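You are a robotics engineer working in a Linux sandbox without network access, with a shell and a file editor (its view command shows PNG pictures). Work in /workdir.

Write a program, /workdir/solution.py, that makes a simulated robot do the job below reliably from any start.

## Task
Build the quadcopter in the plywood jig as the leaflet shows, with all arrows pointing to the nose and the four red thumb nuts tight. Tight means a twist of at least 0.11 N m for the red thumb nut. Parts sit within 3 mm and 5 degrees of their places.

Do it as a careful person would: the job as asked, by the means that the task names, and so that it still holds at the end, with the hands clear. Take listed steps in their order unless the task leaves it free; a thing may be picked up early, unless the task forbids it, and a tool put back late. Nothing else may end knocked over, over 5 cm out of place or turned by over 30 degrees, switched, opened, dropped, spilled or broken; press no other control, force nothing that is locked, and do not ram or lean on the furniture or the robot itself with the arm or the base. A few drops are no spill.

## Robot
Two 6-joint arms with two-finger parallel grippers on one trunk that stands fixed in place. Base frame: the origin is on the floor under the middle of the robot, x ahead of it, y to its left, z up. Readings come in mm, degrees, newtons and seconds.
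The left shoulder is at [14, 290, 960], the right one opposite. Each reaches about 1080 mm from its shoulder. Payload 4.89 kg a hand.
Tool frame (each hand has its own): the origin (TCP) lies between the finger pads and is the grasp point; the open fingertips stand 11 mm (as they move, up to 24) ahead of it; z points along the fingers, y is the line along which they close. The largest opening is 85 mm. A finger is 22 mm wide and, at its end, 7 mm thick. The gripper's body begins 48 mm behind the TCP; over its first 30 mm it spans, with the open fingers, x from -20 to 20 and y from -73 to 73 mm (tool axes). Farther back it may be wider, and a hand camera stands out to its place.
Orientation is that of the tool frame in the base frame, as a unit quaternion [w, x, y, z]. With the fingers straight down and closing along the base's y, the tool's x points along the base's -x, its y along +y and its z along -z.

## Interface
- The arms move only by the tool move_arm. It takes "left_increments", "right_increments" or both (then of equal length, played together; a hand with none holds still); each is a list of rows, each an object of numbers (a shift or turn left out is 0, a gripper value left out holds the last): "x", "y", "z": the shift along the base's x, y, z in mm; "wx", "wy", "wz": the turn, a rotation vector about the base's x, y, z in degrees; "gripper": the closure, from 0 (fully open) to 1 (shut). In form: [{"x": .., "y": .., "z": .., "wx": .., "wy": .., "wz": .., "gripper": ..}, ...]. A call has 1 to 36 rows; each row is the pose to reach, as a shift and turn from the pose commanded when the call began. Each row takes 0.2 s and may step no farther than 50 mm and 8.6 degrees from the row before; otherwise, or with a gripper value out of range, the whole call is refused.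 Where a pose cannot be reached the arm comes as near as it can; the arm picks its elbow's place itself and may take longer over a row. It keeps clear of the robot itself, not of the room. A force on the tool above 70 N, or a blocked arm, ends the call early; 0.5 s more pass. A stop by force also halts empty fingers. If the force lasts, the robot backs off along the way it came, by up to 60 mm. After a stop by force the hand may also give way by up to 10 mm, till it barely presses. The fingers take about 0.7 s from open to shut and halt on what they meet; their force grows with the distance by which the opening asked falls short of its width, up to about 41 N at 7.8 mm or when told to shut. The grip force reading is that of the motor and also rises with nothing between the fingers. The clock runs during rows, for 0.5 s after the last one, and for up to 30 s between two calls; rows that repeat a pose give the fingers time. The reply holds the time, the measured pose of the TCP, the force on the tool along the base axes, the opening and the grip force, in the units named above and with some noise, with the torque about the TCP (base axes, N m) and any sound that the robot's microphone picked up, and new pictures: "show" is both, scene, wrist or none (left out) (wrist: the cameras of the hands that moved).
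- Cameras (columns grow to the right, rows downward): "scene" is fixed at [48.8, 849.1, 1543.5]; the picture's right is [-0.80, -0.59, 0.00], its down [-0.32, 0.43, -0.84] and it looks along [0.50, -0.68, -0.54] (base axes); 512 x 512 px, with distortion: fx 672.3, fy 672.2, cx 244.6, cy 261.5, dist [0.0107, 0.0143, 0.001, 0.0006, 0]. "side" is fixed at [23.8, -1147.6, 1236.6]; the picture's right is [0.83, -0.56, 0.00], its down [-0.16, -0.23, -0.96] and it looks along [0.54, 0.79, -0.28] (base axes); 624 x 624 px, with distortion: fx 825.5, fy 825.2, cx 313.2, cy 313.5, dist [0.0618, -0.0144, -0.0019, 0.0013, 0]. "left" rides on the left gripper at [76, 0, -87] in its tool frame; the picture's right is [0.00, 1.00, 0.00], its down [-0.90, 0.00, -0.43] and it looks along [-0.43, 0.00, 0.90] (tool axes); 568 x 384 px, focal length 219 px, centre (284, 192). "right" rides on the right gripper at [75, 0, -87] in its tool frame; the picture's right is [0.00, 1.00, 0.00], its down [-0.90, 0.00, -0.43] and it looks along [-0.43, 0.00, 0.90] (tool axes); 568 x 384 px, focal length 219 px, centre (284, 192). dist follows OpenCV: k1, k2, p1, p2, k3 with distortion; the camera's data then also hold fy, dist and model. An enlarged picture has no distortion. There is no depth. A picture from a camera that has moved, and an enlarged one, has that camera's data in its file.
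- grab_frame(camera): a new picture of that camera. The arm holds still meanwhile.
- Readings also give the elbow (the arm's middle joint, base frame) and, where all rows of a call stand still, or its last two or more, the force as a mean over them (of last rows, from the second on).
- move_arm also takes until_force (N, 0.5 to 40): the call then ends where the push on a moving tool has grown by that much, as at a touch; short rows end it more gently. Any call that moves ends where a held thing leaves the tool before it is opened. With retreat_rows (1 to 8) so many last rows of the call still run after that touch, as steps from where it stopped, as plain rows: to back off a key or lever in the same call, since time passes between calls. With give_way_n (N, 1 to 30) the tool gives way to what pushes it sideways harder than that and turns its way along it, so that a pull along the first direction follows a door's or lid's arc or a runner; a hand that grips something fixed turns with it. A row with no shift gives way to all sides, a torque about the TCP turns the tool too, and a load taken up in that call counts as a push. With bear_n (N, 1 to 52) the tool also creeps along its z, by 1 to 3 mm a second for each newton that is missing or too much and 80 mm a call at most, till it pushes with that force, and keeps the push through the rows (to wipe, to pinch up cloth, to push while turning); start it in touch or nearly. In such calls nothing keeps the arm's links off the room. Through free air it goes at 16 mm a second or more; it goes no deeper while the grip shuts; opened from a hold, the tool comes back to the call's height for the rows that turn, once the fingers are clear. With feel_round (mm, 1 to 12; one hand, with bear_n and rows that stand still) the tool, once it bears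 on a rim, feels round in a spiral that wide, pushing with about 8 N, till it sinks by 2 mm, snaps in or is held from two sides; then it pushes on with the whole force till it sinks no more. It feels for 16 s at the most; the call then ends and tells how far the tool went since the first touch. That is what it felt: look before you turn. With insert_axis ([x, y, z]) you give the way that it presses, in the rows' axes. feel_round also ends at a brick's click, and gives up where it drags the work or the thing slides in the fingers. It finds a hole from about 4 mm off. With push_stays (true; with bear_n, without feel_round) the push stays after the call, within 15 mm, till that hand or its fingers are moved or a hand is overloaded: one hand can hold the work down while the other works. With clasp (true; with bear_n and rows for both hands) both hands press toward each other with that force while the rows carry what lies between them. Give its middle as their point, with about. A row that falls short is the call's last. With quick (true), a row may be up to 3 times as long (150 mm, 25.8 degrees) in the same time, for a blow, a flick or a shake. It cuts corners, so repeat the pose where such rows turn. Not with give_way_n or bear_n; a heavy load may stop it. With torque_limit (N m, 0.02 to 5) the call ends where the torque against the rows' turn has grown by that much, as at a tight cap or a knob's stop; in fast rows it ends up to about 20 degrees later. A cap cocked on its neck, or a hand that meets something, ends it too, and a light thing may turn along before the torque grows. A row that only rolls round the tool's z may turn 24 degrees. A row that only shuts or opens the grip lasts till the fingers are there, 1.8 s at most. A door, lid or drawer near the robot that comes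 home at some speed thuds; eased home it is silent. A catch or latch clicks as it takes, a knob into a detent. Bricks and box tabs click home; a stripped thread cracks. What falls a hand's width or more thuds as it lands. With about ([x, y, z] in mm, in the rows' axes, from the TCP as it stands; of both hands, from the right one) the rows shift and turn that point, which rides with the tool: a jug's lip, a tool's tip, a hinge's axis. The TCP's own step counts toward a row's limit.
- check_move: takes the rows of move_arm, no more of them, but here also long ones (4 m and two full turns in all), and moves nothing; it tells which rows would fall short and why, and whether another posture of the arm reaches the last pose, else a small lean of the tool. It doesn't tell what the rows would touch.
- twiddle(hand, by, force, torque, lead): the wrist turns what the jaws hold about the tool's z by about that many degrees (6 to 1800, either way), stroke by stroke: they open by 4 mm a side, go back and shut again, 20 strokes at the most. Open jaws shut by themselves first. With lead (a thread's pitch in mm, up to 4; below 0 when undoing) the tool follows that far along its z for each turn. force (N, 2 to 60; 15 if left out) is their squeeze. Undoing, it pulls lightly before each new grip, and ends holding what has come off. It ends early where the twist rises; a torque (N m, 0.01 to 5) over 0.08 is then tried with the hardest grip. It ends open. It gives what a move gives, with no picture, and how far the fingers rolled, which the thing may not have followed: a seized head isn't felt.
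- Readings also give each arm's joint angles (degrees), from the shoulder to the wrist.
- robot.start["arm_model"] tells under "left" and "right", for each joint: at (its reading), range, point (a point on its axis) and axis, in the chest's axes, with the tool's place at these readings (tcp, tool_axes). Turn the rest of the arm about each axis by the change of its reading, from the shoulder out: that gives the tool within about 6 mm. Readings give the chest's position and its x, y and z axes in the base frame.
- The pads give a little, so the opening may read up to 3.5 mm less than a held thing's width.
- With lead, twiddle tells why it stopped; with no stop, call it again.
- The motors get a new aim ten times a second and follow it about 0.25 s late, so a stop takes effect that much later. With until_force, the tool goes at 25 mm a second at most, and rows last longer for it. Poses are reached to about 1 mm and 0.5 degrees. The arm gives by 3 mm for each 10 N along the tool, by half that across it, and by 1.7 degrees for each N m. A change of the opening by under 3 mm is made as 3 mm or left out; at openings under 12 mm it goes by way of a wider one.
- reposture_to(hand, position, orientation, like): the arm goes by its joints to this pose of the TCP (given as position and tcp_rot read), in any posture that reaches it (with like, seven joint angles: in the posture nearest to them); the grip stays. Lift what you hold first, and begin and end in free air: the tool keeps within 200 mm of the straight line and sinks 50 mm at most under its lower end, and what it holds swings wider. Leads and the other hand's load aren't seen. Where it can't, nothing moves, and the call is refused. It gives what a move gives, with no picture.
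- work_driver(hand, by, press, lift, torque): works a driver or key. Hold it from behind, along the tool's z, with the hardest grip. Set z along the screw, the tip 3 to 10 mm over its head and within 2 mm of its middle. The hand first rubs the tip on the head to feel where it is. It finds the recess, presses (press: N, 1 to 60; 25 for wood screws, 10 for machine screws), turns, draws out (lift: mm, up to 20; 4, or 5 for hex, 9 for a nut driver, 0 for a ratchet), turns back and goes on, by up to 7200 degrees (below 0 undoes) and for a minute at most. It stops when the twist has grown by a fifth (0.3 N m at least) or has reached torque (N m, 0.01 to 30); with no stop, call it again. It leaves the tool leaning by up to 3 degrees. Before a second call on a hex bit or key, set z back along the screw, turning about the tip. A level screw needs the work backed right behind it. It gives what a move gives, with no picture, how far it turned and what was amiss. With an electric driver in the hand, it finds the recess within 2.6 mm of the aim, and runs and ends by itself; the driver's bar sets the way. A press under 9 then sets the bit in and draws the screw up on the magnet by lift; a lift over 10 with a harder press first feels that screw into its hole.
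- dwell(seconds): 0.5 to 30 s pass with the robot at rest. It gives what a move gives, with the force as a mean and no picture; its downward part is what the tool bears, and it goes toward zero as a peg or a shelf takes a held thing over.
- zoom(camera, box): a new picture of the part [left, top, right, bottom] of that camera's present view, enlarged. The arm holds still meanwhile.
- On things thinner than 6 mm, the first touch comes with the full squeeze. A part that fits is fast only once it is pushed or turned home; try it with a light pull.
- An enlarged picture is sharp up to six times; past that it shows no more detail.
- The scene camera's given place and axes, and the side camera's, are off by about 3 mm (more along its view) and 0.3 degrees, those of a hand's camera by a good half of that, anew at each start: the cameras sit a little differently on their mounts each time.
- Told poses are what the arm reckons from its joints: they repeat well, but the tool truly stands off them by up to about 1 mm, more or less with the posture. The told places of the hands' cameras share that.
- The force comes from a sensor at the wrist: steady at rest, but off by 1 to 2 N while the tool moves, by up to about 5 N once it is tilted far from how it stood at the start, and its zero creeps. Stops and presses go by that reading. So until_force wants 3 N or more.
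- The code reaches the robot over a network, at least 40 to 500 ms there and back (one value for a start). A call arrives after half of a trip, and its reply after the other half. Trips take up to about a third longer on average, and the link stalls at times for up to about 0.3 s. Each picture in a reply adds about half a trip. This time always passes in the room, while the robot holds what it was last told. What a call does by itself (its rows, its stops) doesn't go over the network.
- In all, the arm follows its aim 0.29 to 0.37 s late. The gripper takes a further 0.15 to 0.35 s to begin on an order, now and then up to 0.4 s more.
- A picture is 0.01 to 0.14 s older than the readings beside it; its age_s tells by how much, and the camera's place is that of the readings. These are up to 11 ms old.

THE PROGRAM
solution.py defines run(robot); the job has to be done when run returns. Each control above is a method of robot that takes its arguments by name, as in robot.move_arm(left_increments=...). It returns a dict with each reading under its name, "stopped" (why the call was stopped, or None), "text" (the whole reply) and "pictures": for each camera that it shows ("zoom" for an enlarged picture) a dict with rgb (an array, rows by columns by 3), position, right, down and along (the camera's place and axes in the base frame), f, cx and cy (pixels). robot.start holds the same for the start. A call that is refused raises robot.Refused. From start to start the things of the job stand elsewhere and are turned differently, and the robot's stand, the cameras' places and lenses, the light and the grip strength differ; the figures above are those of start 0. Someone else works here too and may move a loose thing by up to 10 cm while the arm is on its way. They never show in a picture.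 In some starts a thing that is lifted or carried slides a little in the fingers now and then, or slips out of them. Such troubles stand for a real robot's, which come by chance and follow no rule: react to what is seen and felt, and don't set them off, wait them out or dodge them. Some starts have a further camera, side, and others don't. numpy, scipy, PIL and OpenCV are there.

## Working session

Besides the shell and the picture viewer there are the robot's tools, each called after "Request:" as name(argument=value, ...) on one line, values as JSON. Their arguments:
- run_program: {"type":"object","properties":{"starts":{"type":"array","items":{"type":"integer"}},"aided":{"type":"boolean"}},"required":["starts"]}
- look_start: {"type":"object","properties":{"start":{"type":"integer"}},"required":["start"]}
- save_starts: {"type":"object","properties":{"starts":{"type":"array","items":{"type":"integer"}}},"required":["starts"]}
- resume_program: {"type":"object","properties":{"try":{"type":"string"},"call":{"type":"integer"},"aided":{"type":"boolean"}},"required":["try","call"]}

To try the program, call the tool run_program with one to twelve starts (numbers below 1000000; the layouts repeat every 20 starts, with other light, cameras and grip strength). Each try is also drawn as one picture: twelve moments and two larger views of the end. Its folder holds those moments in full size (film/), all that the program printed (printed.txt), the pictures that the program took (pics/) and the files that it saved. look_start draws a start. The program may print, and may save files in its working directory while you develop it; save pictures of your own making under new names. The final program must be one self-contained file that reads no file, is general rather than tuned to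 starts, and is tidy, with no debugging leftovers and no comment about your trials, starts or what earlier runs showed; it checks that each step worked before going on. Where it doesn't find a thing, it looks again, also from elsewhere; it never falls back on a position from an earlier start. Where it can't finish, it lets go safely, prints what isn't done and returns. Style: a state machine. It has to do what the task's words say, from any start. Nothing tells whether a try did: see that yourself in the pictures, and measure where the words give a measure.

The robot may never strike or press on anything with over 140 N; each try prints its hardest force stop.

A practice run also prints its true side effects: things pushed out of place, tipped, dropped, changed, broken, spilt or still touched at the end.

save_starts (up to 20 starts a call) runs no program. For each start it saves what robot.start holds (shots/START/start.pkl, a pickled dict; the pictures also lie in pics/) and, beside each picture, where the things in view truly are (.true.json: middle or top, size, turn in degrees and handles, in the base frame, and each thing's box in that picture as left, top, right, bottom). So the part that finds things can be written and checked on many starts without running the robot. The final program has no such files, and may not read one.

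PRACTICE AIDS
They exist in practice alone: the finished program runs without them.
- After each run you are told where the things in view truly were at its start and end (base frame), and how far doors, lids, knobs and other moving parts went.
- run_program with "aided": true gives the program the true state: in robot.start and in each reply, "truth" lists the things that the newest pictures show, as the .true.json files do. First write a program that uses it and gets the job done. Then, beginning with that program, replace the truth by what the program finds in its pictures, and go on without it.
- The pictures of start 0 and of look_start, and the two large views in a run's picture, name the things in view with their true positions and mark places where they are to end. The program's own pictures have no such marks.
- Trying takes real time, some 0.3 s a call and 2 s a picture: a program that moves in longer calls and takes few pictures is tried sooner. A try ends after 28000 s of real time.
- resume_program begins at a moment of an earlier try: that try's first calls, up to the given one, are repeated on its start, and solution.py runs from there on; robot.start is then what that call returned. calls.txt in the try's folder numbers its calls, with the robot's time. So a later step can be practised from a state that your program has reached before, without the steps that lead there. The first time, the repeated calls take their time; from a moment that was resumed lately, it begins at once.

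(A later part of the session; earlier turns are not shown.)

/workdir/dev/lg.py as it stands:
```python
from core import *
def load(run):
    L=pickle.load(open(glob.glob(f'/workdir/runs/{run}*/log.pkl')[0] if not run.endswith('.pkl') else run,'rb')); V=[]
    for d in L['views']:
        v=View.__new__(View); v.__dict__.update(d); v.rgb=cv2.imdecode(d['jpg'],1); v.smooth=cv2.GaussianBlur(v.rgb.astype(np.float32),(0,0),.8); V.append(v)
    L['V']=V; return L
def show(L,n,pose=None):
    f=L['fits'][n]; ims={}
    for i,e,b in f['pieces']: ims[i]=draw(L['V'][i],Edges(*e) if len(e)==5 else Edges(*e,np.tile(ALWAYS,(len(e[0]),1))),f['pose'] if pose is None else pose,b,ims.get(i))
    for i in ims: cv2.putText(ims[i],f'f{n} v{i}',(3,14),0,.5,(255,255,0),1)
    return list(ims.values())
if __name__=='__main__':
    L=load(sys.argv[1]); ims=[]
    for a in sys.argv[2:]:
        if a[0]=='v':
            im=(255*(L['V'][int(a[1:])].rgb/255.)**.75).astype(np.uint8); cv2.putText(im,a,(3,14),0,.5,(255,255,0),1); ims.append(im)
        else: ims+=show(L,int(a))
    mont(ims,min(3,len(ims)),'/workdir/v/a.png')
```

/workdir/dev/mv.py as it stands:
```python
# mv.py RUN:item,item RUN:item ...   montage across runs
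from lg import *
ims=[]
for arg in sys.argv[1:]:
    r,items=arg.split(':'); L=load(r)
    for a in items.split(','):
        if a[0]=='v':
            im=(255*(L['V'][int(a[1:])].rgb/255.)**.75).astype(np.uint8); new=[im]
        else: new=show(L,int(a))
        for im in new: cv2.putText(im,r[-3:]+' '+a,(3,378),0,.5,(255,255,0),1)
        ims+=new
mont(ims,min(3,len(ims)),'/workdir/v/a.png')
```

View /workdir/v/a.png

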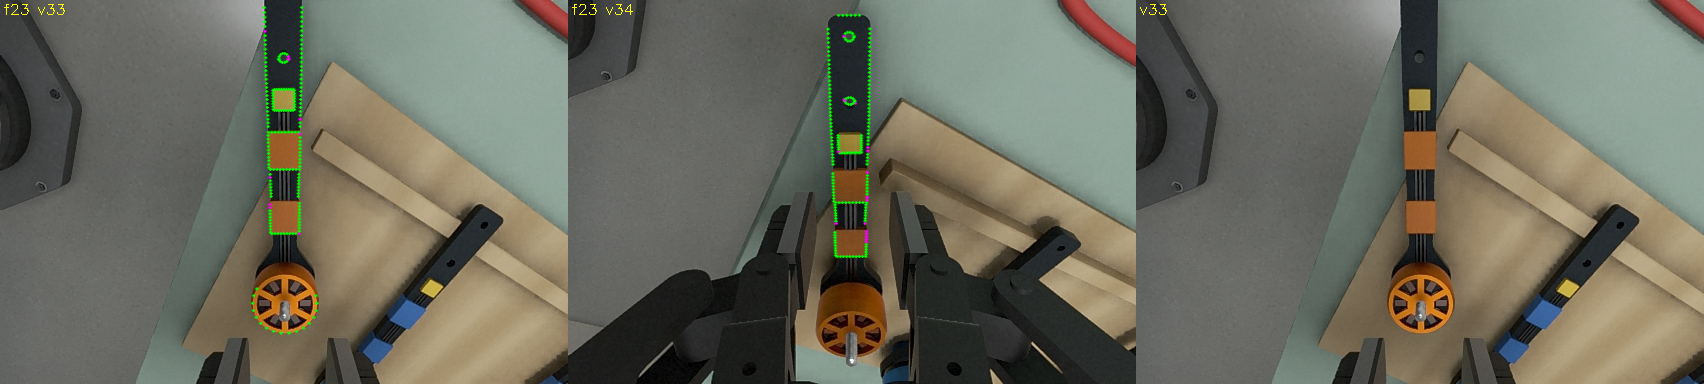

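```bash
cd /workdir/dev; python - <<'P'
import pickle
L=pickle.load(open('/workdir/runs/019_start24/log.pkl','rb'))
for n,T in L['truth']:
    if n in (1,2,3,4,5,6,7,8,9,10,20,30,50,68,69,70,71,72,73,74,75,76,77,78,79,80,81,82,150):
        for t in T:
            if 'orange' in t['name'] and t['centre'][0]<700: print(n,{k:v for k,v in t.items() if k!='box'})
P
sed -n 1,30p ../runs/019_start24/debug.txt | cut -c1-200
```

```text
1 {'name': 'orange motor arm', 'centre': [621.0, 303.0, 764.0], 'size': [153.0, 34.0, 51.0], 'yaw': -63.0, 'tilt': 8, 'foot_top_z': [729.0, 800.0]}
2 {'name': 'orange motor arm', 'centre': [621.0, 303.0, 764.0], 'size': [153.0, 34.0, 51.0], 'yaw': -63.0, 'tilt': 8, 'foot_top_z': [729.0, 800.0]}
3 {'name': 'orange motor arm', 'centre': [621.0, 303.0, 764.0], 'size': [153.0, 34.0, 51.0], 'yaw': -63.0, 'tilt': 8, 'foot_top_z': [729.0, 800.0]}
4 {'name': 'orange motor arm', 'centre': [621.0, 303.0, 764.0], 'size': [153.0, 34.0, 51.0], 'yaw': -63.0, 'tilt': 8, 'foot_top_z': [729.0, 800.0]}
5 {'name': 'orange motor arm', 'centre': [621.0, 303.0, 764.0], 'size': [153.0, 34.0, 51.0], 'yaw': -63.0, 'tilt': 8, 'foot_top_z': [729.0, 800.0]}
6 {'name': 'orange motor arm', 'centre': [621.0, 303.0, 764.0], 'size': [153.0, 34.0, 51.0], 'yaw': -63.0, 'tilt': 8, 'foot_top_z': [729.0, 800.0]}
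7 {'name': 'orange motor arm', 'centre': [621.0, 303.0, 764.0], 'size': [153.0, 34.0, 51.0], 'yaw': -63.0, 'tilt': 8, 'foot_top_z': [729.0, 800.0]}
8 {'name': 'orange motor arm', 'centre': [621.0, 303.0, 764.0], 'size': [153.0, 34.0, 51.0], 'yaw': -63.0, 'tilt': 8, 'foot_top_z': [729.0, 800.0]}
9 {'name': 'orange motor arm', 'centre': [621.0, 303.0, 764.0], 'size': [153.0, 34.0, 51.0], 'yaw': -63.0, 'tilt': 8, 'foot_top_z': [729.0, 800.0]}
10 {'name': 'orange motor arm', 'centre': [621.0, 303.0, 764.0], 'size': [153.0, 34.0, 51.0], 'yaw': -63.0, 'tilt': 8, 'foot_top_z': [729.0, 800.0]}
20 {'name': 'orange motor arm', 'centre': [621.0, 303.0, 764.0], 'size': [153.0, 34.0, 51.0], 'yaw': -63.0, 'tilt': 8, 'foot_top_z': [729.0, 800.0]}
30 {'name': 'orange motor arm', 'centre': [621.0, 303.0, 764.0], 'size': [153.0, 34.0, 51.0], 'yaw': -63.0, 'tilt': 8, 'foot_top_z': [729.0, 800.0]}
50 {'name': 'orange motor arm', 'centre': [621.0, 303.0, 764.0], 'size': [153.0, 34.0, 51.0], 'yaw': -63.0, 'tilt': 8, 'foot_top_z': [729.0, 800.0]}
68 {'name': 'orange motor arm', 'centre': [621.0, 303.0, 764.0], 'size': [153.0, 34.0, 51.0], 'yaw': -63.0, 'tilt': 8, 'foot_top_z': [729.0, 800.0]}
69 {'name': 'orange motor arm', 'centre': [621.0, 303.0, 764.0], 'size': [153.0, 34.0, 51.0], 'yaw': -63.0, 'tilt': 8, 'foot_top_z': [729.0, 800.0]}
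70 {'name': 'orange motor arm', 'centre': [621.0, 303.0, 764.0], 'size': [153.0, 34.0, 51.0], 'yaw': -63.0, 'tilt': 8, 'foot_top_z': [729.0, 800.0]}
71 {'name': 'orange motor arm', 'centre': [621.0, 303.0, 764.0], 'size': [153.0, 34.0, 51.0], 'yaw': -63.0, 'tilt': 8, 'foot_top_z': [729.0, 800.0]}
72 {'name': 'orange motor arm', 'centre': [621.0, 303.0, 764.0], 'size': [153.0, 34.0, 51.0], 'yaw': -63.0, 'tilt': 8, 'foot_top_z': [729.0, 800.0]}
73 {'name': 'orange motor arm', 'centre': [621.0, 303.0, 764.0], 'size': [153.0, 34.0, 51.0], 'yaw': -63.0, 'tilt': 8, 'foot_top_z': [729.0, 800.0]}
74 {'name': 'orange motor arm', 'centre': [622.0, 303.0, 764.0], 'size': [153.0, 34.0, 51.0], 'yaw': -63.0, 'tilt': 8, 'foot_top_z': [729.0, 800.0]}
75 {'name': 'orange motor arm', 'centre': [621.0, 303.0, 764.0], 'size': [153.0, 34.0, 51.0], 'yaw': -63.0, 'tilt': 8, 'foot_top_z': [729.0, 800.0]}
76 {'name': 'orange motor arm', 'centre': [621.0, 303.0, 764.0], 'size': [153.0, 34.0, 51.0], 'yaw': -63.0, 'tilt': 8, 'foot_top_z': [729.0, 800.0]}
77 {'name': 'orange motor arm', 'centre': [621.0, 303.0, 764.0], 'size': [153.0, 34.0, 51.0], 'yaw': -63.0, 'tilt': 8, 'foot_top_z': [729.0, 800.0]}
78 {'name': 'orange motor arm', 'centre': [621.0, 303.0, 764.0], 'size': [153.0, 34.0, 51.0], 'yaw': -63.0, 'tilt': 8, 'foot_top_z': [729.0, 800.0]}
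79 {'name': 'orange motor arm', 'centre': [621.0, 303.0, 764.0], 'size': [153.0, 34.0, 51.0], 'yaw': -63.0, 'tilt': 8, 'foot_top_z': [729.0, 800.0]}
80 {'name': 'orange motor arm', 'centre': [622.0, 303.0, 764.0], 'size': [153.0, 34.0, 51.0], 'yaw': -63.0, 'tilt': 8, 'foot_top_z': [729.0, 800.0]}
81 {'name': 'orange motor arm', 'centre': [621.0, 303.0, 764.0], 'size': [153.0, 34.0, 51.0], 'yaw': -63.0, 'tilt': 8, 'foot_top_z': [729.0, 800.0]}
82 {'name': 'orange motor arm', 'centre': [621.0, 303.0, 764.0], 'size': [153.0, 34.0, 51.0], 'yaw': -63.0, 'tilt': 8, 'foot_top_z': [729.0, 800.0]}
150 {'name': 'orange motor arm', 'centre': [621.0, 303.0, 764.0], 'size': [153.0, 34.0, 51.0], 'yaw': -63.0, 'tilt': 8, 'foot_top_z': [729.0, 800.0]}
[  0    0] START 24 /workdir/runs/019_start24
[  0    0] find_jig
[  6    4]     fit#0 find_jig v[0, 1] sup 0.91 n 536 d [-1.26  0.19 -0.    0.    0.02  0.01] at [785.74 -19.41 752.  ] 
[  6    4] survey
[ 30   29]     stock: missing {} weak [] v []
[ 30   29] == stud plate to [0. 0. 0.] right tilt 0 open 82 cost 0.2 score 0.92 [-19. 178.  25.]
[ 32   52]     fit#1 refine v[16] sup 0.89 n 0 d [ 0.22 -1.05  0.27 -0.15  0.09  0.07] at [ 805.   -198.44  753.21] 
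[ 34   54]     fit#2 approach v[16, 17] sup 0.82 n 653 d [-0.02 -0.06 -0.24 -0.22  0.29 -0.01] at [ 804.98 -198.5   752.97] 
[ 34   54]     fit#3 approach v[17] sup 0.83 n 345 d [-0.28 -0.11  0.23  0.05  0.01  0.07] at [ 804.69 -198.61  753.2 ] 
[ 34   54] grasp
[ 35   58]     move_arm {'until_force': 5} pos [827.1, -173.9, 785.8] F [0.1, 0.1, 1.0] T [-0.01, 0.02, 0.02] w 82.1 |  14
[ 36   60]     width 67.6
[ 36   60] lift
[ 38   62]     fit#4 measure_held v[18] sup 0.93 n 328 d [-0.6  -0.58  0.45 -0.29  0.34 -0.29] at [ 804.42 -199.02  783.18] MOVED [ 0.7  -0.19  0.45]
[ 38   62] align
[ 40   69]     fit#5 measure_held v[19] sup 0.95 n 329 d [-0.05  0.08 -0.01 -0.08 -0.01 -0.07] at [786.37 -19.33 827.62] 
[ 41   69]     fit#6 measure_work v[20] sup 0.98 n 116 d [ 0.02 -1.82  0.19 -0.01 -0.    0.1 ] at [785.73 -21.25 760.32] 
[ 43   72]     fit#7 measure_work v[20, 21] sup 0.96 n 168 d [-0.03  0.05 -0.06 -0.01 -0.   -0.02] at [785.71 -21.2  760.25] 
[ 44   72]     fit#8 measure_held v[22] sup 0.91 n 329 d [-0.04  0.04 -0.06 -0.11  0.01 -0.08] at [785.98 -21.18 772.87] 
[ 44   72] insert
[ 45   78]     move_arm {'until_force': 5} pos [785.2, -53.3, 793.0] F [-0.1, 0.0, 1.0] T [0.01, -0.01, 0.02] w 67.6 | stopped in row 21  22
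[ 45   78]     SHORT stud plate [-0.17 -0.13 -0.43 -0.03 -0.11  0.01] rise 6.0
[ 45   78] release
[ 47   81] check
[ 48   81]     fit#9 measure_work v[23] sup 0.88 n 108 d [ 0.22 -0.01 -0.1   0.    0.   -0.08] at [785.93 -21.21 760.16] 
[ 48   81]     fit#10 check v[23] sup 0.88 n 345 d [-0.07 -0.35  0.06  0.4  -0.17  0.1 ] at [785.86 -21.57 760.21] 
[ 48   81] == orange arm to [0.  0.  2.5] left tilt 0 open 28.2 cost 1.3 score 0.82 [   3. -274.   20.]
[ 51   92]     fit#11 refine v[24] sup 0.85 n 0 d [ 0.03 -0.15 -0.11  0.28  0.41 -0.11] at [790.66 342.62 757.15] 
[ 53   94]     fit#12 approach v[24, 25] sup 0.90 n 437 d [-0.07  0.02  0.3   0.12  0.23 -0.02] at [790.59 342.65 757.44] 
[ 53   94]     fit#13 approach v[25] sup 0.92 n 205 d [-0.06  0.    0.   -0.03 -0.01 -0.01] at [790.53 342.65 757.44] 
```

```bash
cd /workdir/dev; sed -n '/battery deck to/,$p' ../runs/019_start20/debug.txt | cut -c1-220; python - <<'P'
import pickle
L=pickle.load(open('/workdir/runs/019_start20/log.pkl','rb'))
last=None
for n,T in L['truth']:
    for t in T:
        if 'deck' in t['name']:
            s={k:v for k,v in t.items() if k not in('box','name','size')}
            if s!=last: print(n,s); last=s
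P
```

```text
[278  538] == battery deck to [ 0.   0.  38.5] right tilt 0 open 60 cost 1.9 score 0.91 [-89. 354.   4.]
[280  544]     fit#133 refine v[124] sup 0.89 n 0 d [ 0.28  0.21  0.65 -0.72  0.14 -0.05] at [ 875.29 -373.82  753.61] 
[282  546]     fit#134 approach v[124, 125] sup 0.93 n 829 d [ 0.06 -0.02  0.01  0.23  0.11  0.04] at [ 875.35 -373.83  753.62] 
[282  546]     fit#135 approach v[125] sup 0.96 n 420 d [ 0.18 -0.02 -0.12  0.1   0.    0.01] at [ 875.53 -373.85  753.5 ] 
[282  546] grasp
[283  550]     move_arm {'until_force': 5} pos [875.1, -373.9, 774.2] F [-0.1, 0.2, 0.7] T [-0.02, -0.04, 0.01] w 60.7 |  14
[284  552]     width 46.1
[284  552] lift
[286  554]     fit#136 measure_held v[126] sup 0.99 n 261 d [-0.3  -0.09  0.08 -0.03 -0.16  0.02] at [ 874.57 -373.75  783.66] 
[286  554] align
[287  556]     move_arm {} pos [831.2, -373.4, 851.9] F [0.5, 0.0, 0.4] T [0.0, 0.05, -0.01] w 0.0 | stopped in row 7 (right hand): the held thing left the tool; the commanded pose is now the measured one 29
[287  556]       text heard: thud
[287  556] recover
[287  556] search_nearby
[290  558]     stock: missing {} weak [] v [127, 128]
[290  558] == battery deck to [ 0.   0.  38.5] right tilt 0 open 53 cost 25.5 score 0.92 [-75. 390.  -2.]
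[292  561]     fit#137 refine v[129] sup 0.92 n 0 d [ 0.21  0.03  0.52 -0.45  0.39  0.1 ] at [ 860.92 -409.65  748.51] 
[294  563]     fit#138 approach v[129, 130] sup 0.95 n 794 d [-0.01  0.09 -0.25  0.33 -0.25 -0.07] at [ 860.91 -409.55  748.26] 
[294  563]     fit#139 approach v[130] sup 0.98 n 379 d [ 0.07  0.05 -0.1   0.01 -0.05 -0.01] at [ 860.98 -409.5   748.16] 
[294  563] grasp
[295  567]     move_arm {'until_force': 5} pos [860.5, -414.0, 770.8] F [0.2, -0.6, -0.1] T [0.09, 0.03, 0.02] w 53.3 |  14
[298  574]     width 52.8
[298  574] == battery deck to [ 0.   0.  38.5] right tilt 0 open 60 cost 24.7 score 0.92 [-75. 390.  -1.]
[300  576]     fit#140 refine v[131] sup 0.50 n 0 d [-0.1   1.54  7.1  -1.74  5.44 -1.18] at [ 860.81 -408.01  755.36] 
[300  576] == battery deck to [ 0.   0.  38.5] right tilt 0 open 60 cost 1.8 score 0.50 [-75. 388.   6.]
[302  577]     fit#141 refine v[132] sup 0.95 n 0 d [ 0.19  3.29 -6.8   1.58 -5.34 -0.01] at [ 861.   -404.72  748.56] 
[302  577] == battery deck to [ 0.   0.  38.5] right tilt 0 open 60 cost 24.1 score 0.95 [-75. 385.  -1.]
[304  579]     fit#142 refine v[133] sup 0.91 n 0 d [-0.18  0.12  0.17  0.3   0.46  0.09] at [ 860.82 -404.61  748.73] 
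[306  581]     fit#143 approach v[133, 134] sup 0.95 n 809 d [ 0.01  0.02  0.03  0.02 -0.28 -0.02] at [ 860.83 -404.58  748.76] 
[306  581]     fit#144 approach v[134] sup 0.96 n 394 d [ 0.25  0.05 -0.24  0.02 -0.07  0.  ] at [ 861.08 -404.53  748.52] 
[306  581] grasp
[307  585]     move_arm {'until_force': 5} pos [860.2, -409.9, 771.0] F [-0.1, -0.6, -0.3] T [0.08, 0.0, 0.02] w 60.0 |  14
[310  592]     width 60.7
[310  592] == battery deck to [ 0.   0.  38.5] right tilt -10 open 60 cost 26.6 score 0.91 [-75. 385.  -1.]
[312  594]     fit#145 refine v[135] sup 0.22 n 0 d [-0.52  2.77 -2.59  0.51 -0.96  0.46] at [ 860.31 -401.82  746.17] 
[312  594] search_nearby
[315  596]     stock: missing {} weak [] v [136, 137]
[315  596] search_again
[318  603]     stock: missing {} weak [('battery deck', 0.5, [-74.0, 370.0, 1.0])] v [138, 139]
[321  605]     stock: missing {} weak [] v [140, 141]
[321  605] search_again
[324  611]     stock: missing {} weak [] v [142, 143]
[324  611] search_again
[327  616]     stock: missing {} weak [('battery deck', 0.5, [-74.0, 370.0, -0.0])] v [144, 145]
[330  619]     stock: missing {} weak [] v [146, 147]
[330  619] search_again
[330  619] give_up the battery deck cannot be taken
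[330  619] finish
[331  627] END fitted 13 real 594 cpu 74 MB 196
1 {'centre': [875.0, -373.0, 756.0], 'yaw': -88.0, 'tilt': 0, 'foot_top_z': [754.0, 759.0]}
284 {'centre': [874.0, -373.0, 757.0], 'yaw': -88.0, 'tilt': 1, 'foot_top_z': [754.0, 760.0]}
285 {'centre': [874.0, -373.0, 787.0], 'yaw': -88.0, 'tilt': 1, 'foot_top_z': [784.0, 790.0]}
287 {'centre': [860.0, -410.0, 751.0], 'yaw': -87.0, 'tilt': 13, 'foot_top_z': [740.0, 763.0]}
296 {'centre': [861.0, -410.0, 751.0], 'yaw': -87.0, 'tilt': 12, 'foot_top_z': [740.0, 762.0]}
297 {'centre': [860.0, -405.0, 751.0], 'yaw': -88.0, 'tilt': 13, 'foot_top_z': [740.0, 763.0]}
308 {'centre': [860.0, -399.0, 751.0], 'yaw': -88.0, 'tilt': 12, 'foot_top_z': [740.0, 762.0]}
309 {'centre': [859.0, -390.0, 753.0], 'yaw': -87.0, 'tilt': 13, 'foot_top_z': [742.0, 765.0]}
```

```bash
cd /workdir/dev; python mv.py 019_start20:v124,v129,v130,v134,v135,v146 2>&1 | tail -3; cat ../src/45_finding.py
```

```text
# ---------------------------------------------------------------- finding things by their colours

BENCH_TINT = np.array([0.865, 1.0, 0.915])
# A colour's hue, that hue's tolerance and its least strength, with the bench as grey.
HUES = {"red": (0, 17, 0.7), "orange": (-45, 14, 0.6), "yellow": (-74, 15, 0.6), "gold": (-68, 16, 0.55),
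        "green": (-142, 25, 0.5), "blue": (127, 22, 0.4), "purple": (55, 22, 0.35), "wood": (-38, 20, 0.22)}
UNSEEN = 0.3
BOARD_LEVEL = 752.0  # first guess at the height of the jig's board

Match = namedtuple("Match", "score pose")


def ramp(values, zero, one):
    return np.clip((values - zero) / (one - zero), 0, 1).astype(np.float32)


def casts(red, blue):
    """Colour differences from the bench as pink against green, and warm against cool."""
    return 0.68 * red + 0.73 * blue, 0.73 * red - 0.68 * blue


class Colours:
    """For each pixel of a view, how well it shows each named colour (0 to 1)."""

    def __init__(self, view):
        self.view = view
        logs = np.log((view.smooth + 4) / self.bench_colour(view))
        self.red, self.blue = logs[..., 0] - logs[..., 1], logs[..., 2] - logs[..., 1]
        self.light = logs.max(2)
        self.maps = {}
        rows, columns = np.mgrid[2:view.rgb.shape[0]:4, 2:view.rgb.shape[1]:4]
        far = view.eye + 400 * view.rays(np.c_[columns.ravel(), rows.ravel()])
        free = ~hidden(view.eye, far, view.fingers).reshape(rows.shape)
        self.free = cv2.resize(free.astype(np.float32), view.rgb.shape[1::-1])

    @staticmethod
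    def bench_colour(view):
        """The bench's colour in this picture, estimated where too little of it shows."""
        pixels = view.smooth[::5, ::5].reshape(-1, 3) + 4
        bright = pixels[pixels[:, 1] > 0.5 * np.percentile(pixels[:, 1], 85)]
        pink, warm = casts(*np.log(bright / bright[:, 1:2] / BENCH_TINT).T[::2])
        likely = (np.abs(pink) < 0.12) & (np.abs(warm) < 0.17)
        if likely.sum() < 0.06 * len(pixels):
            return BENCH_TINT * np.median(bright[:, 1])
        return np.median(bright[likely & (pink < np.percentile(pink[likely], 8) + 0.06)], axis=0)

    def __getitem__(self, name):
        if name not in self.maps:
            self.maps[name] = 1 - self[name[1:]] if name.startswith("-") else self.classify(name)
        return self.maps[name]

    def classify(self, name):
        strength = np.hypot(self.red, self.blue)
        if name == "black":
            return ramp(self.light, -0.5, -0.85)
        if name == "pit":
            width = 2 * int(4 * self.view.focal / (self.view.eye[2] - BOARD_LEVEL)) + 1
            disc = cv2.getStructuringElement(cv2.MORPH_ELLIPSE, (width, width))
            depth = cv2.morphologyEx(self.light.astype(np.float32), cv2.MORPH_BLACKHAT, disc)
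            return ramp(cv2.dilate(depth, np.ones((width // 3, width // 3))), 0.15, 0.5)
        if name in HUES:
            hue, tolerance, least = HUES[name]
            off_hue = np.abs(wrap(np.degrees(np.arctan2(self.blue, self.red)) - hue))
            shade = ramp(strength, 0.9, 0.65) * self["-black"] if name == "wood" else ramp(self.light, -1.35, -1.1)
            return ramp(off_hue, 1.5 * tolerance, 0.8 * tolerance) * ramp(strength, 0.7 * least, 1.1 * least) * shade
        pink, warm = casts(self.red, self.blue)
        neutral = ramp(np.hypot(pink - 0.16, 0.45 * (warm - 0.07)), 0.13, 0.075)  # sun and shade change the warmth
        if name == "white":
            return neutral * ramp(self.light, -0.25, 0.05)
        return neutral * self["-black"] * (ramp(self.light, 0.35, 0.1) if name == "grey" else 1)


def plan_view(colours, name, xs, ys, z):
    """How well each cell of a level grid at height z shows a colour, in the given views."""
    points = np.stack(np.meshgrid(xs, ys, [z], indexing="ij"), -1)[:, :, 0]
    total, weight = np.full(points.shape[:2], 1e-3 * UNSEEN, np.float32), np.full(points.shape[:2], 1e-3, np.float32)
    for shades in colours:
        view = shades.view
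        pixels = view.project(points)
        seen = sample(shades.free, pixels) * view.contains(pixels)
        blur = 0.35 * (xs[1] - xs[0]) * view.focal / max(view.eye[2] - z, 50)
        total += seen * sample(cv2.GaussianBlur(shades[name], (0, 0), blur), pixels)
        weight += seen
    return total / weight


def match_looks(model, colours, low, high, z, cell):
    """For each cell between two corners, the best score and heading of an upright model there."""
    middle = np.r_[np.concatenate([points for _, points in model.looks])[:, :2].mean(0), 0].round()
    looks = [(name, points - middle) for name, points in model.looks]
    radius = max(np.hypot(points[:, 0], points[:, 1]).max() for _, points in looks)
    border = int(radius / cell) + 2
    size = np.maximum(np.ceil((np.asarray(high) - low) / cell).astype(int), 1)
    xs, ys = (low[k] + cell * np.arange(-border, size[k] + border) for k in (0, 1))
    levels = {(name, level) for name, points in looks for level in points[:, 2]}
    plans = {(name, level): plan_view(colours, name, xs, ys, z + level) for name, level in levels}
    yaws = [0] if model.round else np.linspace(0, 360, int(min(4.5 * radius / cell, 180)), endpoint=False)
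    best, best_yaw = np.zeros(size, np.float32), np.zeros(size)
    for yaw in yaws:
        score = np.ones(size, np.float32)
        for name, points in looks:
            cells = np.rint(apply(turn(z=yaw), points)[:, :2] / cell).astype(int) + border
            score *= sum(plans[name, level][i:i + size[0], j:j + size[1]]
                         for (i, j), level in zip(cells, points[:, 2])) / len(points)
        best_yaw[score > best] = yaw
        best = np.maximum(best, score)

    def pose_at(i, j):
        return level_pose(low[0] + cell * i, low[1] + cell * j, z, best_yaw[i, j]) @ shift(*-middle)

    return best ** (1 / len(looks)), pose_at, middle


def search(model, colours, low, high, z, most=1):
    """The best few places of a model, between two corners of the bench and about height z."""
    size = np.ptp(np.concatenate([points for _, points in model.looks])[:, 0])
    coarse = np.clip(size / 14, 1.0, 4.0)
    scores, pose_at, middle = match_looks(model, colours, np.asarray(low, float), high, z, coarse)
    matches = []
    for _ in range(most):
        i, j = np.unravel_index(np.argmax(scores), scores.shape)
        if scores[i, j] < 0.35:
            break
        centre = apply(pose_at(i, j), middle)[:2]
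        cv2.circle(scores, (int(j), int(i)), int(max(12, size / 5) / coarse), 0, -1)
        fine, fine_pose_at, _ = match_looks(model, colours, centre - 1.5 * coarse, centre + 1.6 * coarse, z, coarse / 2.5)
        matches.append(Match(float(fine.max()), fine_pose_at(*np.unravel_index(np.argmax(fine), fine.shape))))
    return sorted(matches, key=lambda match: -match.score)


def looks_score(model, pose, colours, bodies=()):
    """How well the views show the model's colours at this pose (0 to 1)."""
    score = 1.0
    for name, points in model.looks:
        points = apply(pose, points)
        total, count = 0.1 * UNSEEN, 0.1
        for shades in colours:
            seen = shades.view.sees(points, bodies)
            total += sample(shades[name], shades.view.project(points)[None])[0][seen].sum()
            count += seen.sum()
        score *= total / count
    return score ** (1 / len(model.looks))


def refine(kind, pose, colours):
    """Measure a loose part near a rough pose.  Gives a Match whose score joins edges and colours."""
    model, views = MODELS[kind], [shades.view for shades in colours]
    spread = (8, 8, 8, 5, 5, 4) if kind in LONG_PARTS else (3, 3, 0.3, 0.1, 0.1, 6)
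    matches = []
    for angle, lead_in in itertools.product((0, 180) if kind in NEARLY_SYMMETRIC else (0,), ((), (6, 4, 3))):
        fit = fit_edges(model.edges, pose @ turn(z=angle), views, spread, (*lead_in, 2, 1.5, 1, 0.6, 0.4))
        shown = np.any([view.sees(apply(fit.pose, model.edges.points)) for view in views], axis=0).mean()
        matches.append(Match(float(looks_score(model, fit.pose, colours) * np.sqrt(fit.support * shown)), fit.pose))
    return max(matches, key=lambda match: match.score)


def track_held(model, view, held):
    """Measure a part between the fingers, where it may have slid or swung since it lay at `held`.

    Gives a Fit in the tool frame, and whether the part has moved.
    """
    pads = apply(inverse(held), [0, 0, 15])
    edges, expected = moved(model.edges, shift(*-pads)), view.tool @ held @ shift(*pads)
    across = view.tool[:3, 1]
    ahead = unit(np.cross(across, UP))
    axes = np.c_[ahead, across, np.cross(ahead, across)]

    def fit_from(x, z, pitch, spread):
        guess = nudged(expected, np.r_[axes @ [x, 0, z], pitch * across])
        return fit_edges(edges, guess, [view], spread, (1.5, 1, 0.6, 0.4, 0.3), expected=expected, axes=axes)

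    guesses = itertools.product((0, -3, 3), (0, -3, 3, -6), (0, -6, 6))
    fit = max((fit_from(*guess, (1.5, 0.3, 4, 0.2, 5, 0.3)) for guess in guesses), key=lambda fit: fit.support * fit.count)
    step = np.abs(difference(fit.pose, expected).reshape(2, 3) @ axes)
    has_moved = step[0, 0] > 0.7 or step[0, 2] > 1.0 or step[1, 1] > 1.5
    if not has_moved:
        fit = fit_from(0, 0, 0, (0.6, 0.3, 0.3, 0.2, 1.0, 0.3))
    return fit._replace(pose=inverse(view.tool) @ fit.pose @ shift(*-pads)), has_moved


def measure_on_guides(model, view, seated, rise, bodies):
    """Measure a part that should lie in its seat but may have stuck higher up."""
    return max((fit_edges(model.edges, shift(z=height) @ seated, [view], (0.4, 0.4, 3, 2, 2, 1), (1.5, 1, 0.6, 0.4), bodies)
                for height in np.arange(0, rise + 3, 2.5)),
               key=lambda fit: fit.support - 0.1 * (fit.pose[2, 3] > seated[2, 3] + 2))
```

View /workdir/v/a.png

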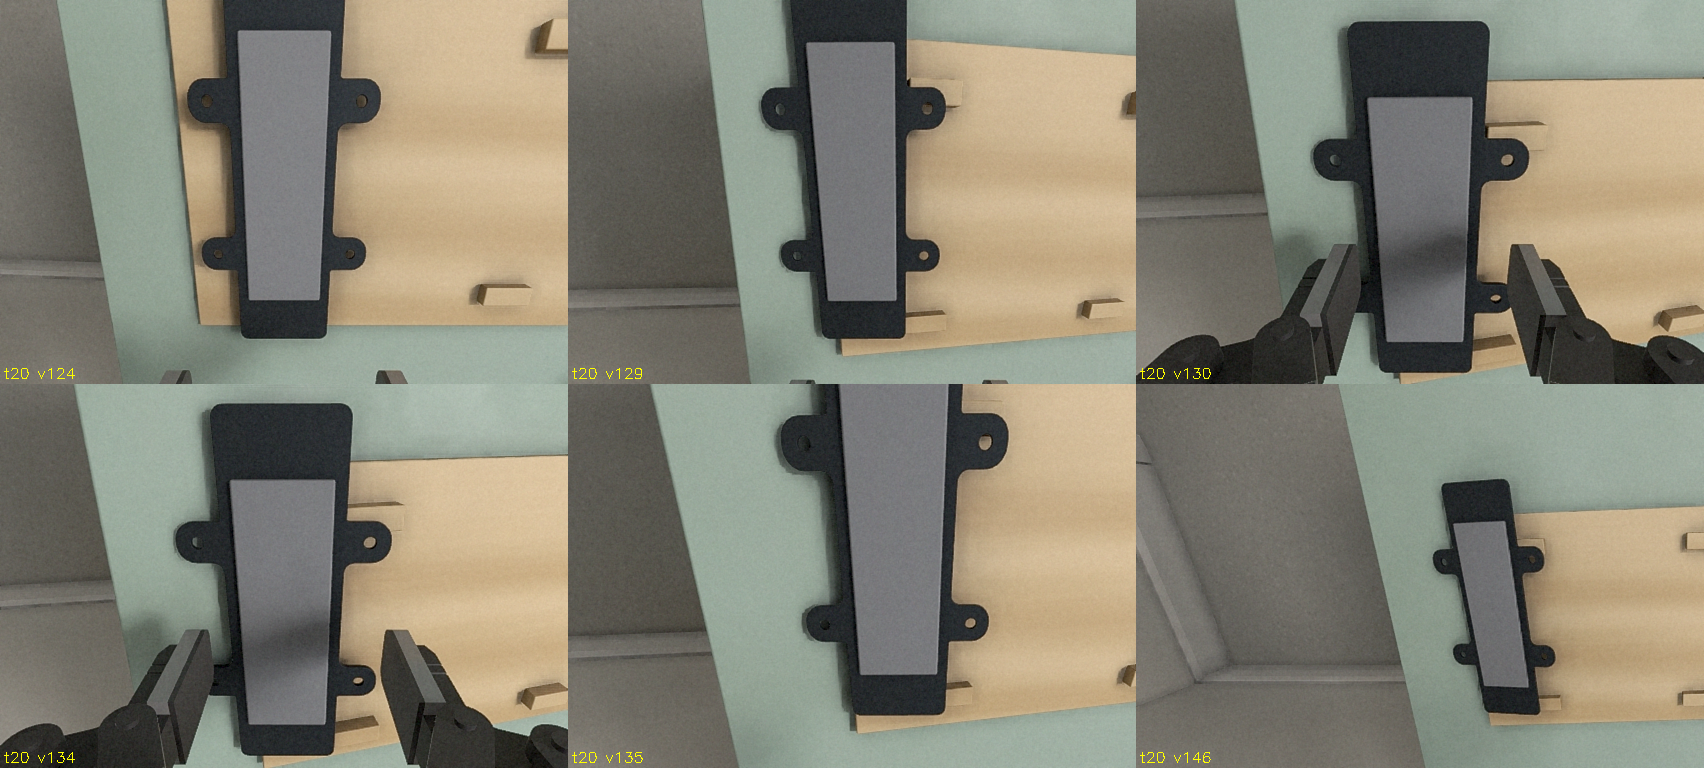

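```bash
cd /workdir/dev; sed -n '/video transmitter to/,$p' ../runs/019_start29/debug.txt | cut -c1-260 | head -40; grep -n -E "^ *(21[0-9]) |^21[0-9]" ../runs/019_start29/calls.txt | cut -c1-300; python - <<'P'
import pickle, numpy as np
np.set_printoptions(precision=2,suppress=True)
d=pickle.load(open('/workdir/shots/4/start.pkl','rb'))
print(d['arm_model']['right'])
P
```

```text
[207  417] == video transmitter to [-61.    0.    2.5] right tilt -10 open 46 cost 9.6 score 0.94 [137. 407.   5.]
[209  421]     fit#91 refine v[88] sup 0.85 n 0 d [-0.8   0.2  -0.06  0.    0.   -0.14] at [ 638.22 -312.93  740.27] 
[211  423]     fit#92 approach v[88, 89] sup 0.77 n 256 d [ 0.26  0.01 -0.64 -0.   -0.    0.12] at [ 638.48 -312.92  739.63] 
[211  423]     fit#93 approach v[89] sup 0.75 n 155 d [ 0.01  0.03  0.02 -0.04 -0.02 -0.  ] at [ 638.49 -312.9   739.65] 
[211  423] grasp
[212  427]     move_arm {'until_force': 5} pos [637.0, -312.1, 769.8] F [-0.3, -0.7, -0.3] T [0.11, -0.06, 0.02] w 46.9 |  14
[213  428]     width 31.9
[213  428] lift
[215  430]     fit#94 measure_held v[90] sup 0.60 n 123 d [ 0.89 -1.09 -1.46 -7.72 -6.16  0.02] at [ 639.63 -314.48  768.9 ] MOVED [ 1.39  1.39 -9.87]
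[215  430] align
[216  438]       text right hand out of reach, approached as far as the arm can: row 30 (row 30: joint 3 at its end (1 is at the shoulder); short by 18.0 mm and 0.0 degrees)
[216  438] back_off
[217  439] align
[218  440]       text right hand out of reach, approached as far as the arm can: row 1 (row 1: joint 3 at its end (1 is at the shoulder); short by 11.0 mm and 0.0 degrees)
[218  440] back_off
[219  441] align
[220  442]       text right hand out of reach, approached as far as the arm can: row 1 (row 1: joint 3 at its end (1 is at the shoulder); short by 13.0 mm and 1.0 degrees)
[220  442] back_off
[221  443] align
[222  444]       text right hand out of reach, approached as far as the arm can: row 1 (row 1: joint 3 at its end (1 is at the shoulder); short by 17.0 mm and 1.0 degrees)
[222  444] back_off
[223  446] align
[224  446]       text right hand out of reach, approached as far as the arm can: row 1 (row 1: joint 3 at its end (1 is at the shoulder); short by 14.0 mm and 1.0 degrees)
[224  446] back_off
[225  448] give_up the arm is blocked
[225  448] put_back
[225  448] put_down
[227  455]     fit#95 measure_held v[91] sup 0.64 n 124 d [-0.76  1.06  1.68  2.65  2.14 -0.03] at [ 639.3  -311.9   756.95] MOVED [ 0.33 -1.55  3.41]
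[228  458]     move_arm {'until_force': 4} pos [639.9, -314.3, 771.6] F [-0.1, -0.7, -0.3] T [0.14, -0.01, 0.0] w 31.9 | stopped in row 13  17
[228  458] release
[230  462] finish
[231  466] END fitted 8 real 421 cpu 48 MB 201
210:210 422.9 s move_arm
211:211 423.1 s zoom
212:212 426.7 s move_arm
213:213 428.4 s move_arm
214:214 430.1 s move_arm
215:215 430.2 s zoom
216:216 437.7 s move_arm
217:217 438.9 s move_arm
218:218 439.9 s move_arm
219:219 441.1 s move_arm
{'at': [-4.38, 6.09, 0.0, 94.71, 100.9, 90.01, -4.42], 'range': [[-170.0, 170.0], [-95.0, 112.0], [0.0, 0.0], [2.0, 164.0], [-66.0, 273.0], [-170.0, 170.0], [-175.0, 175.0]], 'point': [[60.0, -420.0, 0.0], [70.5, -282.4, 0.0], [70.5, -282.4, 0.0], [105.5, -416.5, 422.6], [489.4, -445.9, 349.2], [499.1, -319.2, 349.2], [599.0, -326.9, 249.4]], 'axis': [[0.0, 0.0, 1.0], [0.0764, 0.9971, 0.0], [0.0, 0.0, 0.0], [0.0764, 0.9971, 0.0], [-0.0764, -0.9971, 0.0], [-0.9971, 0.0764, -0.0019], [0.0018, -0.0003, -1.0]], 'slides': [False, False, False, False, False, False, False], 'tcp': [599.3, -327.0, 107.3], 'tool_axes': [[-1.0, -0.0006, -0.0018], [-0.0006, 1.0, -0.0003], [0.0018, -0.0003, -1.0]]}
```

```bash
cd /workdir/dev; for r in 23 32; do grep -B6 -A12 "\] recover" ../runs/019_start$r/debug.txt | cut -c1-200; echo; done; grep -h "left the tool" ../runs/*/debug.txt ../runs/*/printed.txt | cut -c1-170 | sort | uniq | head -30
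```

```text
[336  819]     width 16.0
[336  819] lift
[338  821]     fit#160 measure_held v[145] sup 0.58 n 48 d [ 0.14 -0.05  0.02 -0.02 -0.04  0.  ] at [ 769.62 -301.74  769.39] 
[338  821] align
[339  826]     move_arm {} pos [760.3, -48.7, 858.8] F [-0.8, 0.0, -0.1] T [0.0, -0.12, 0.01] w 0.0 | stopped in row 18 (right hand): the held thing left the tool; the commanded pose is now the measur
[339  826]       text heard: thud
[339  826] recover
[339  826] search_nearby
[342  828]     stock: missing {} weak [] v [146, 147]
[342  828] == thumb nut to [-32.  -32.   40.5] left tilt 0 open 29.5 cost 5.5 score 0.71 [182. 311.  -6.]
[345  842]     fit#161 refine v[148] sup 0.94 n 0 d [-1.99 -1.   -0.01 -0.   -0.   -0.61] at [ 601.6  -181.99  739.53] 
[347  844]     fit#162 approach v[148, 149] sup 0.89 n 132 d [ 0.05 -0.02 -0.49 -0.   -0.   -0.1 ] at [ 601.66 -182.01  739.04] 
[347  844]     fit#163 approach v[149] sup 0.86 n 66 d [ 0.03  0.04  0.   -0.    0.01 -0.  ] at [ 601.68 -181.96  739.04] 
[347  844] grasp
[348  848]     move_arm {'until_force': 5} pos [602.9, -182.4, 767.7] F [-0.3, -0.2, 0.6] T [0.04, -0.05, 0.01] w 29.3 |  14
[349  850]     width 16.0
[349  850] lift
[351  852]     fit#164 measure_held v[150] sup 0.94 n 48 d [ 0.19 -0.06  0.02 -0.01 -0.01 -0.  ] at [ 600.98 -181.63  769.36] 
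[351  852] align

[ 72  148]     fit#23 approach v[33] sup 0.96 n 205 d [ 0.13 -0.06  0.02  0.02  0.02  0.02] at [715.67  11.4  753.05] 
[ 72  148] grasp
[ 73  152]     move_arm {'until_force': 5} pos [699.8, 91.5, 776.8] F [-0.4, 1.5, -0.1] T [-0.2, -0.05, 0.01] w 28.8 |  14
[ 74  154]     width 13.6
[ 74  154] lift
[ 75  156]     move_arm {} pos [699.6, 91.7, 806.6] F [-0.1, 0.8, 0.3] T [-0.1, -0.01, -0.04] w 0.0 | stopped in row 5 (left hand): the held thing left the tool; the commanded pose is now the measured
[ 75  156] recover
[ 75  156] search_nearby
[ 79  162]     stock: missing {} weak [('camera pod', 0.6, [144.0, 220.0, 0.0])] v [34, 35]
[ 79  162] == orange arm to [0.  0.  2.5] left tilt 0 open 28.2 cost 5.1 score 0.84 [ 136. -108.   16.]
[ 81  169]     fit#24 refine v[36] sup 0.95 n 0 d [-0.15 -0.31  0.62 -0.49 -0.63 -0.15] at [718.86  -1.05 754.17] 
[ 83  171]     fit#25 approach v[36, 37] sup 0.93 n 445 d [ 0.11 -0.03 -0.92 -0.05 -0.27  0.  ] at [718.97  -1.08 753.24] 
[ 83  171]     fit#26 approach v[37] sup 0.98 n 205 d [ 0.08 -0.14  0.01  0.07  0.01  0.  ] at [719.05  -1.22 753.25] 
[ 83  171] grasp
[ 84  176]     move_arm {'until_force': 5} pos [701.3, 79.1, 776.9] F [-0.7, 1.1, 1.1] T [-0.15, -0.09, 0.0] w 27.6 |  14
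[ 85  177]     width 13.6
[ 85  177] lift
[ 87  179]     fit#27 measure_held v[38] sup 0.99 n 144 d [-0.02 -0.05 -0.72  0.56  0.13 -0.03] at [718.33  -0.9  783.16] 
[ 87  179] align

Not done: stopped in row 15 (right hand): the held thing left the tool; the commanded pose is now the measured one.
[ 39   59]     move_arm {} pos [817.8, -19.0, 860.6] F [-0.5, -0.3, 0.2] T [0.04, -0.07, 0.02] w 15.2 | stopped in row 15 (right hand): the held thing left the tool; the 
[ 40   72]     move_arm {} pos [801.8, 29.4, 860.9] F [-0.2, 0.0, 0.0] T [0.0, -0.04, 0.0] w 24.8 | stopped in row 5 (left hand): the held thing left the tool; the comman
[ 56  117]     move_arm {} pos [616.0, 344.9, 801.0] F [-0.2, -0.2, -0.7] T [0.01, -0.01, 0.0] w 0.0 | stopped in row 5 (left hand): the held thing left the tool; the com
[ 75  156]     move_arm {} pos [699.6, 91.7, 806.6] F [-0.1, 0.8, 0.3] T [-0.1, -0.01, -0.04] w 0.0 | stopped in row 5 (left hand): the held thing left the tool; the comm
[111  244]     move_arm {} pos [700.5, 228.7, 858.4] F [0.0, 0.6, 0.1] T [-0.07, 0.0, -0.02] w 0.0 | stopped in row 4 (left hand): the held thing left the tool; the comma
[287  556]     move_arm {} pos [831.2, -373.4, 851.9] F [0.5, 0.0, 0.4] T [0.0, 0.05, -0.01] w 0.0 | stopped in row 7 (right hand): the held thing left the tool; the comm
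[339  826]     move_arm {} pos [760.3, -48.7, 858.8] F [-0.8, 0.0, -0.1] T [0.0, -0.12, 0.01] w 0.0 | stopped in row 18 (right hand): the held thing left the tool; the co
```

```bash
cd /workdir/dev; tail -32 ../runs/019_start26/debug.txt | cut -c1-420; echo; tail -28 ../runs/019_start32/debug.txt | cut -c1-420
```

```text
[425 1399]     fit#193 approach v[176] sup 0.97 n 66 d [ 0.   -0.04 -0.01  0.01  0.    0.  ] at [643.22 123.04 751.4 ] 
[425 1399] grasp
[426 1403]     move_arm {'until_force': 5} pos [642.9, 122.6, 780.1] F [0.4, -1.2, 0.7] T [0.19, 0.1, 0.02] w 30.0 |  14
[427 1405]     width 16.0
[427 1405] lift
[429 1407]     fit#194 measure_held v[177] sup 1.00 n 48 d [-0.01  0.02 -0.    0.   -0.01  0.  ] at [643.45 123.27 781.43] 
[429 1407] align
[431 1410]     fit#195 measure_held v[178] sup 1.00 n 48 d [-0.01  0.01  0.02  0.03 -0.03  0.  ] at [718.15 128.41 834.71] 
[432 1410]     fit#196 measure_work v[179] sup 0.70 n 607 d [-0.61 -0.47 -0.75  0.    0.    0.15] at [717.89 173.43 760.35] 
[434 1412]     fit#197 measure_work v[179, 180] sup 0.70 n 1175 d [0.1  0.03 0.01 0.   0.   0.02] at [718.   173.45 760.36] 
[435 1412]     fit#198 measure_held v[181] sup 1.00 n 48 d [-0.01  0.01  0.02  0.02 -0.02  0.  ] at [718.21 128.56 816.17] 
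[435 1412] insert
[436 1418]     move_arm {'until_force': 5} pos [718.0, 127.9, 833.6] F [0.4, -1.3, 1.7] T [0.22, 0.09, 0.01] w 16.0 | stopped in row 19  25
[436 1418]     SHORT thumb nut [ 0.61  0.3   4.46  0.07  0.15 -0.1 ] rise 8.5
[436 1418] tighten
[437 1482]     twiddle {'hand': 'left', 'by': 1800, 'force': 20, 'torque': 0.17, 'lead': 0.7} pos [717.9, 127.3, 831.8] F [-0.1, -1.5, 0.6] T [0.21, 0.03, 0.02] w 24.8 |  0
[437 1482]       text fingers rolled: 1110.0 / strokes: 7
[441 1557]     twiddle {'hand': 'left', 'by': 1800, 'force': 20, 'torque': 0.17, 'lead': 0.7} pos [717.5, 127.7, 830.4] F [0.0, -2.6, 0.0] T [0.36, 0.04, 0.02] w 25.2 |  0
[441 1557]       text fingers rolled: 1110.0 / strokes: 7
[445 1626]     twiddle {'hand': 'left', 'by': 1800, 'force': 20, 'torque': 0.17, 'lead': 0.7} pos [717.3, 127.7, 829.8] F [-0.1, -2.1, -0.2] T [0.3, 0.02, 0.0] w 25.2 |  0
[445 1626]       text fingers rolled: 750.0 / strokes: 7
[449 1696]     twiddle {'hand': 'left', 'by': 1800, 'force': 20, 'torque': 0.17, 'lead': 0.7} pos [718.5, 127.9, 829.8] F [-0.5, -1.8, -0.2] T [0.25, -0.07, 0.0] w 24.8 |  0
[449 1696]       text fingers rolled: 750.0 / strokes: 7
[453 1768]     twiddle {'hand': 'left', 'by': 1800, 'force': 20, 'torque': 0.17, 'lead': 0.7} pos [718.2, 128.0, 829.4] F [-0.5, -1.8, -0.3] T [0.27, -0.06, 0.0] w 24.8 |  0
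[453 1768]       text fingers rolled: 930.0 / strokes: 6
[453 1768] release
[455 1770] check
[456 1770]     fit#199 measure_work v[182] sup 0.84 n 252 d [ 0.64 -0.35  0.33  0.   -0.   -0.09] at [718.64 173.11 760.69] 
[456 1770]     fit#200 check v[182] sup 0.86 n 66 d [-0.02  0.19 -0.25 -0.7  -0.19  0.01] at [718.25 127.99 800.89] 
[456 1770] give_up a thumb nut does not go tight
[456 1770] finish
[458 1779] END fitted 17 real 2561 cpu 94 MB 220

[417 1571] lift
[419 1573]     fit#188 measure_held v[167] sup 1.00 n 46 d [ 0.06  0.15  0.01  0.   -0.   -0.  ] at [727.06   9.94 782.23] 
[419 1573] align
[421 1578]     fit#189 measure_held v[168] sup 0.93 n 46 d [ 0.16 -0.04  0.01 -0.02 -0.01 -0.  ] at [866.68  13.42 834.36] 
[422 1578]     fit#190 measure_work v[169] sup 0.80 n 554 d [-0.23 -1.56 -0.54  0.01 -0.   -0.  ] at [834.06 -20.54 760.41] 
[424 1581]     fit#191 measure_work v[169, 170] sup 0.76 n 1201 d [ 0.08  0.06  0.04  0.01 -0.01  0.03] at [834.14 -20.48 760.45] 
[425 1581]     fit#192 measure_held v[171] sup 0.96 n 46 d [ 0.16 -0.04  0.   -0.02 -0.   -0.  ] at [866.58  11.6  815.97] 
[425 1581] insert
[426 1587]     move_arm {'until_force': 5} pos [867.2, 11.1, 833.4] F [1.1, 0.0, 0.5] T [-0.02, 0.1, 0.0] w 15.6 | stopped in row 19  24
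[426 1587]     SHORT thumb nut [0.24 0.15 4.33 0.15 0.25 0.11] rise 8.5
[426 1587] tighten
[427 1651]     twiddle {'hand': 'left', 'by': 1800, 'force': 20, 'torque': 0.17, 'lead': 0.7} pos [867.2, 11.9, 832.0] F [0.4, -0.1, 1.2] T [0.02, 0.07, -0.03] w 24.8 |  0
[427 1651]       text fingers rolled: 980.0 / strokes: 6
[430 1719]     twiddle {'hand': 'left', 'by': 1800, 'force': 20, 'torque': 0.17, 'lead': 0.7} pos [866.3, 11.9, 829.6] F [-0.1, -0.4, 0.5] T [0.08, 0.0, -0.03] w 25.2 |  0
[430 1719]       text fingers rolled: 980.0 / strokes: 6
[433 1806]     twiddle {'hand': 'left', 'by': 1800, 'force': 20, 'torque': 0.17, 'lead': 0.7} pos [867.0, 11.6, 829.7] F [1.4, -0.4, 0.5] T [0.05, 0.23, -0.04] w 24.8 |  0
[433 1806]       text fingers rolled: 546.0 / strokes: 9
[436 1900]     twiddle {'hand': 'left', 'by': 1800, 'force': 20, 'torque': 0.17, 'lead': 0.7} pos [866.2, 11.5, 829.9] F [1.2, -0.6, -0.6] T [0.09, 0.2, -0.02] w 24.8 |  0
[436 1900]       text fingers rolled: 726.0 / strokes: 9
[439 1982]     twiddle {'hand': 'left', 'by': 1800, 'force': 20, 'torque': 0.17, 'lead': 0.7} pos [867.1, 11.4, 829.1] F [1.4, -1.0, 1.1] T [0.13, 0.23, -0.03] w 24.8 |  0
[439 1982]       text fingers rolled: 676.0 / strokes: 7
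[439 1982] release
[441 1984] check
[442 1984]     fit#193 measure_work v[172] sup 0.75 n 376 d [-0.48  0.08 -0.04  0.   -0.   -0.26] at [833.66 -20.4  760.4 ] 
[442 1984]     fit#194 check v[172] sup 0.85 n 66 d [ 0.05  0.15  0.73 -0.3   0.08 -0.01] at [866.05  11.53 801.53] 
[442 1984] give_up a thumb nut does not go tight
[442 1984] finish
[443 1991] END fitted 17 real 2935 cpu 85 MB 202
```

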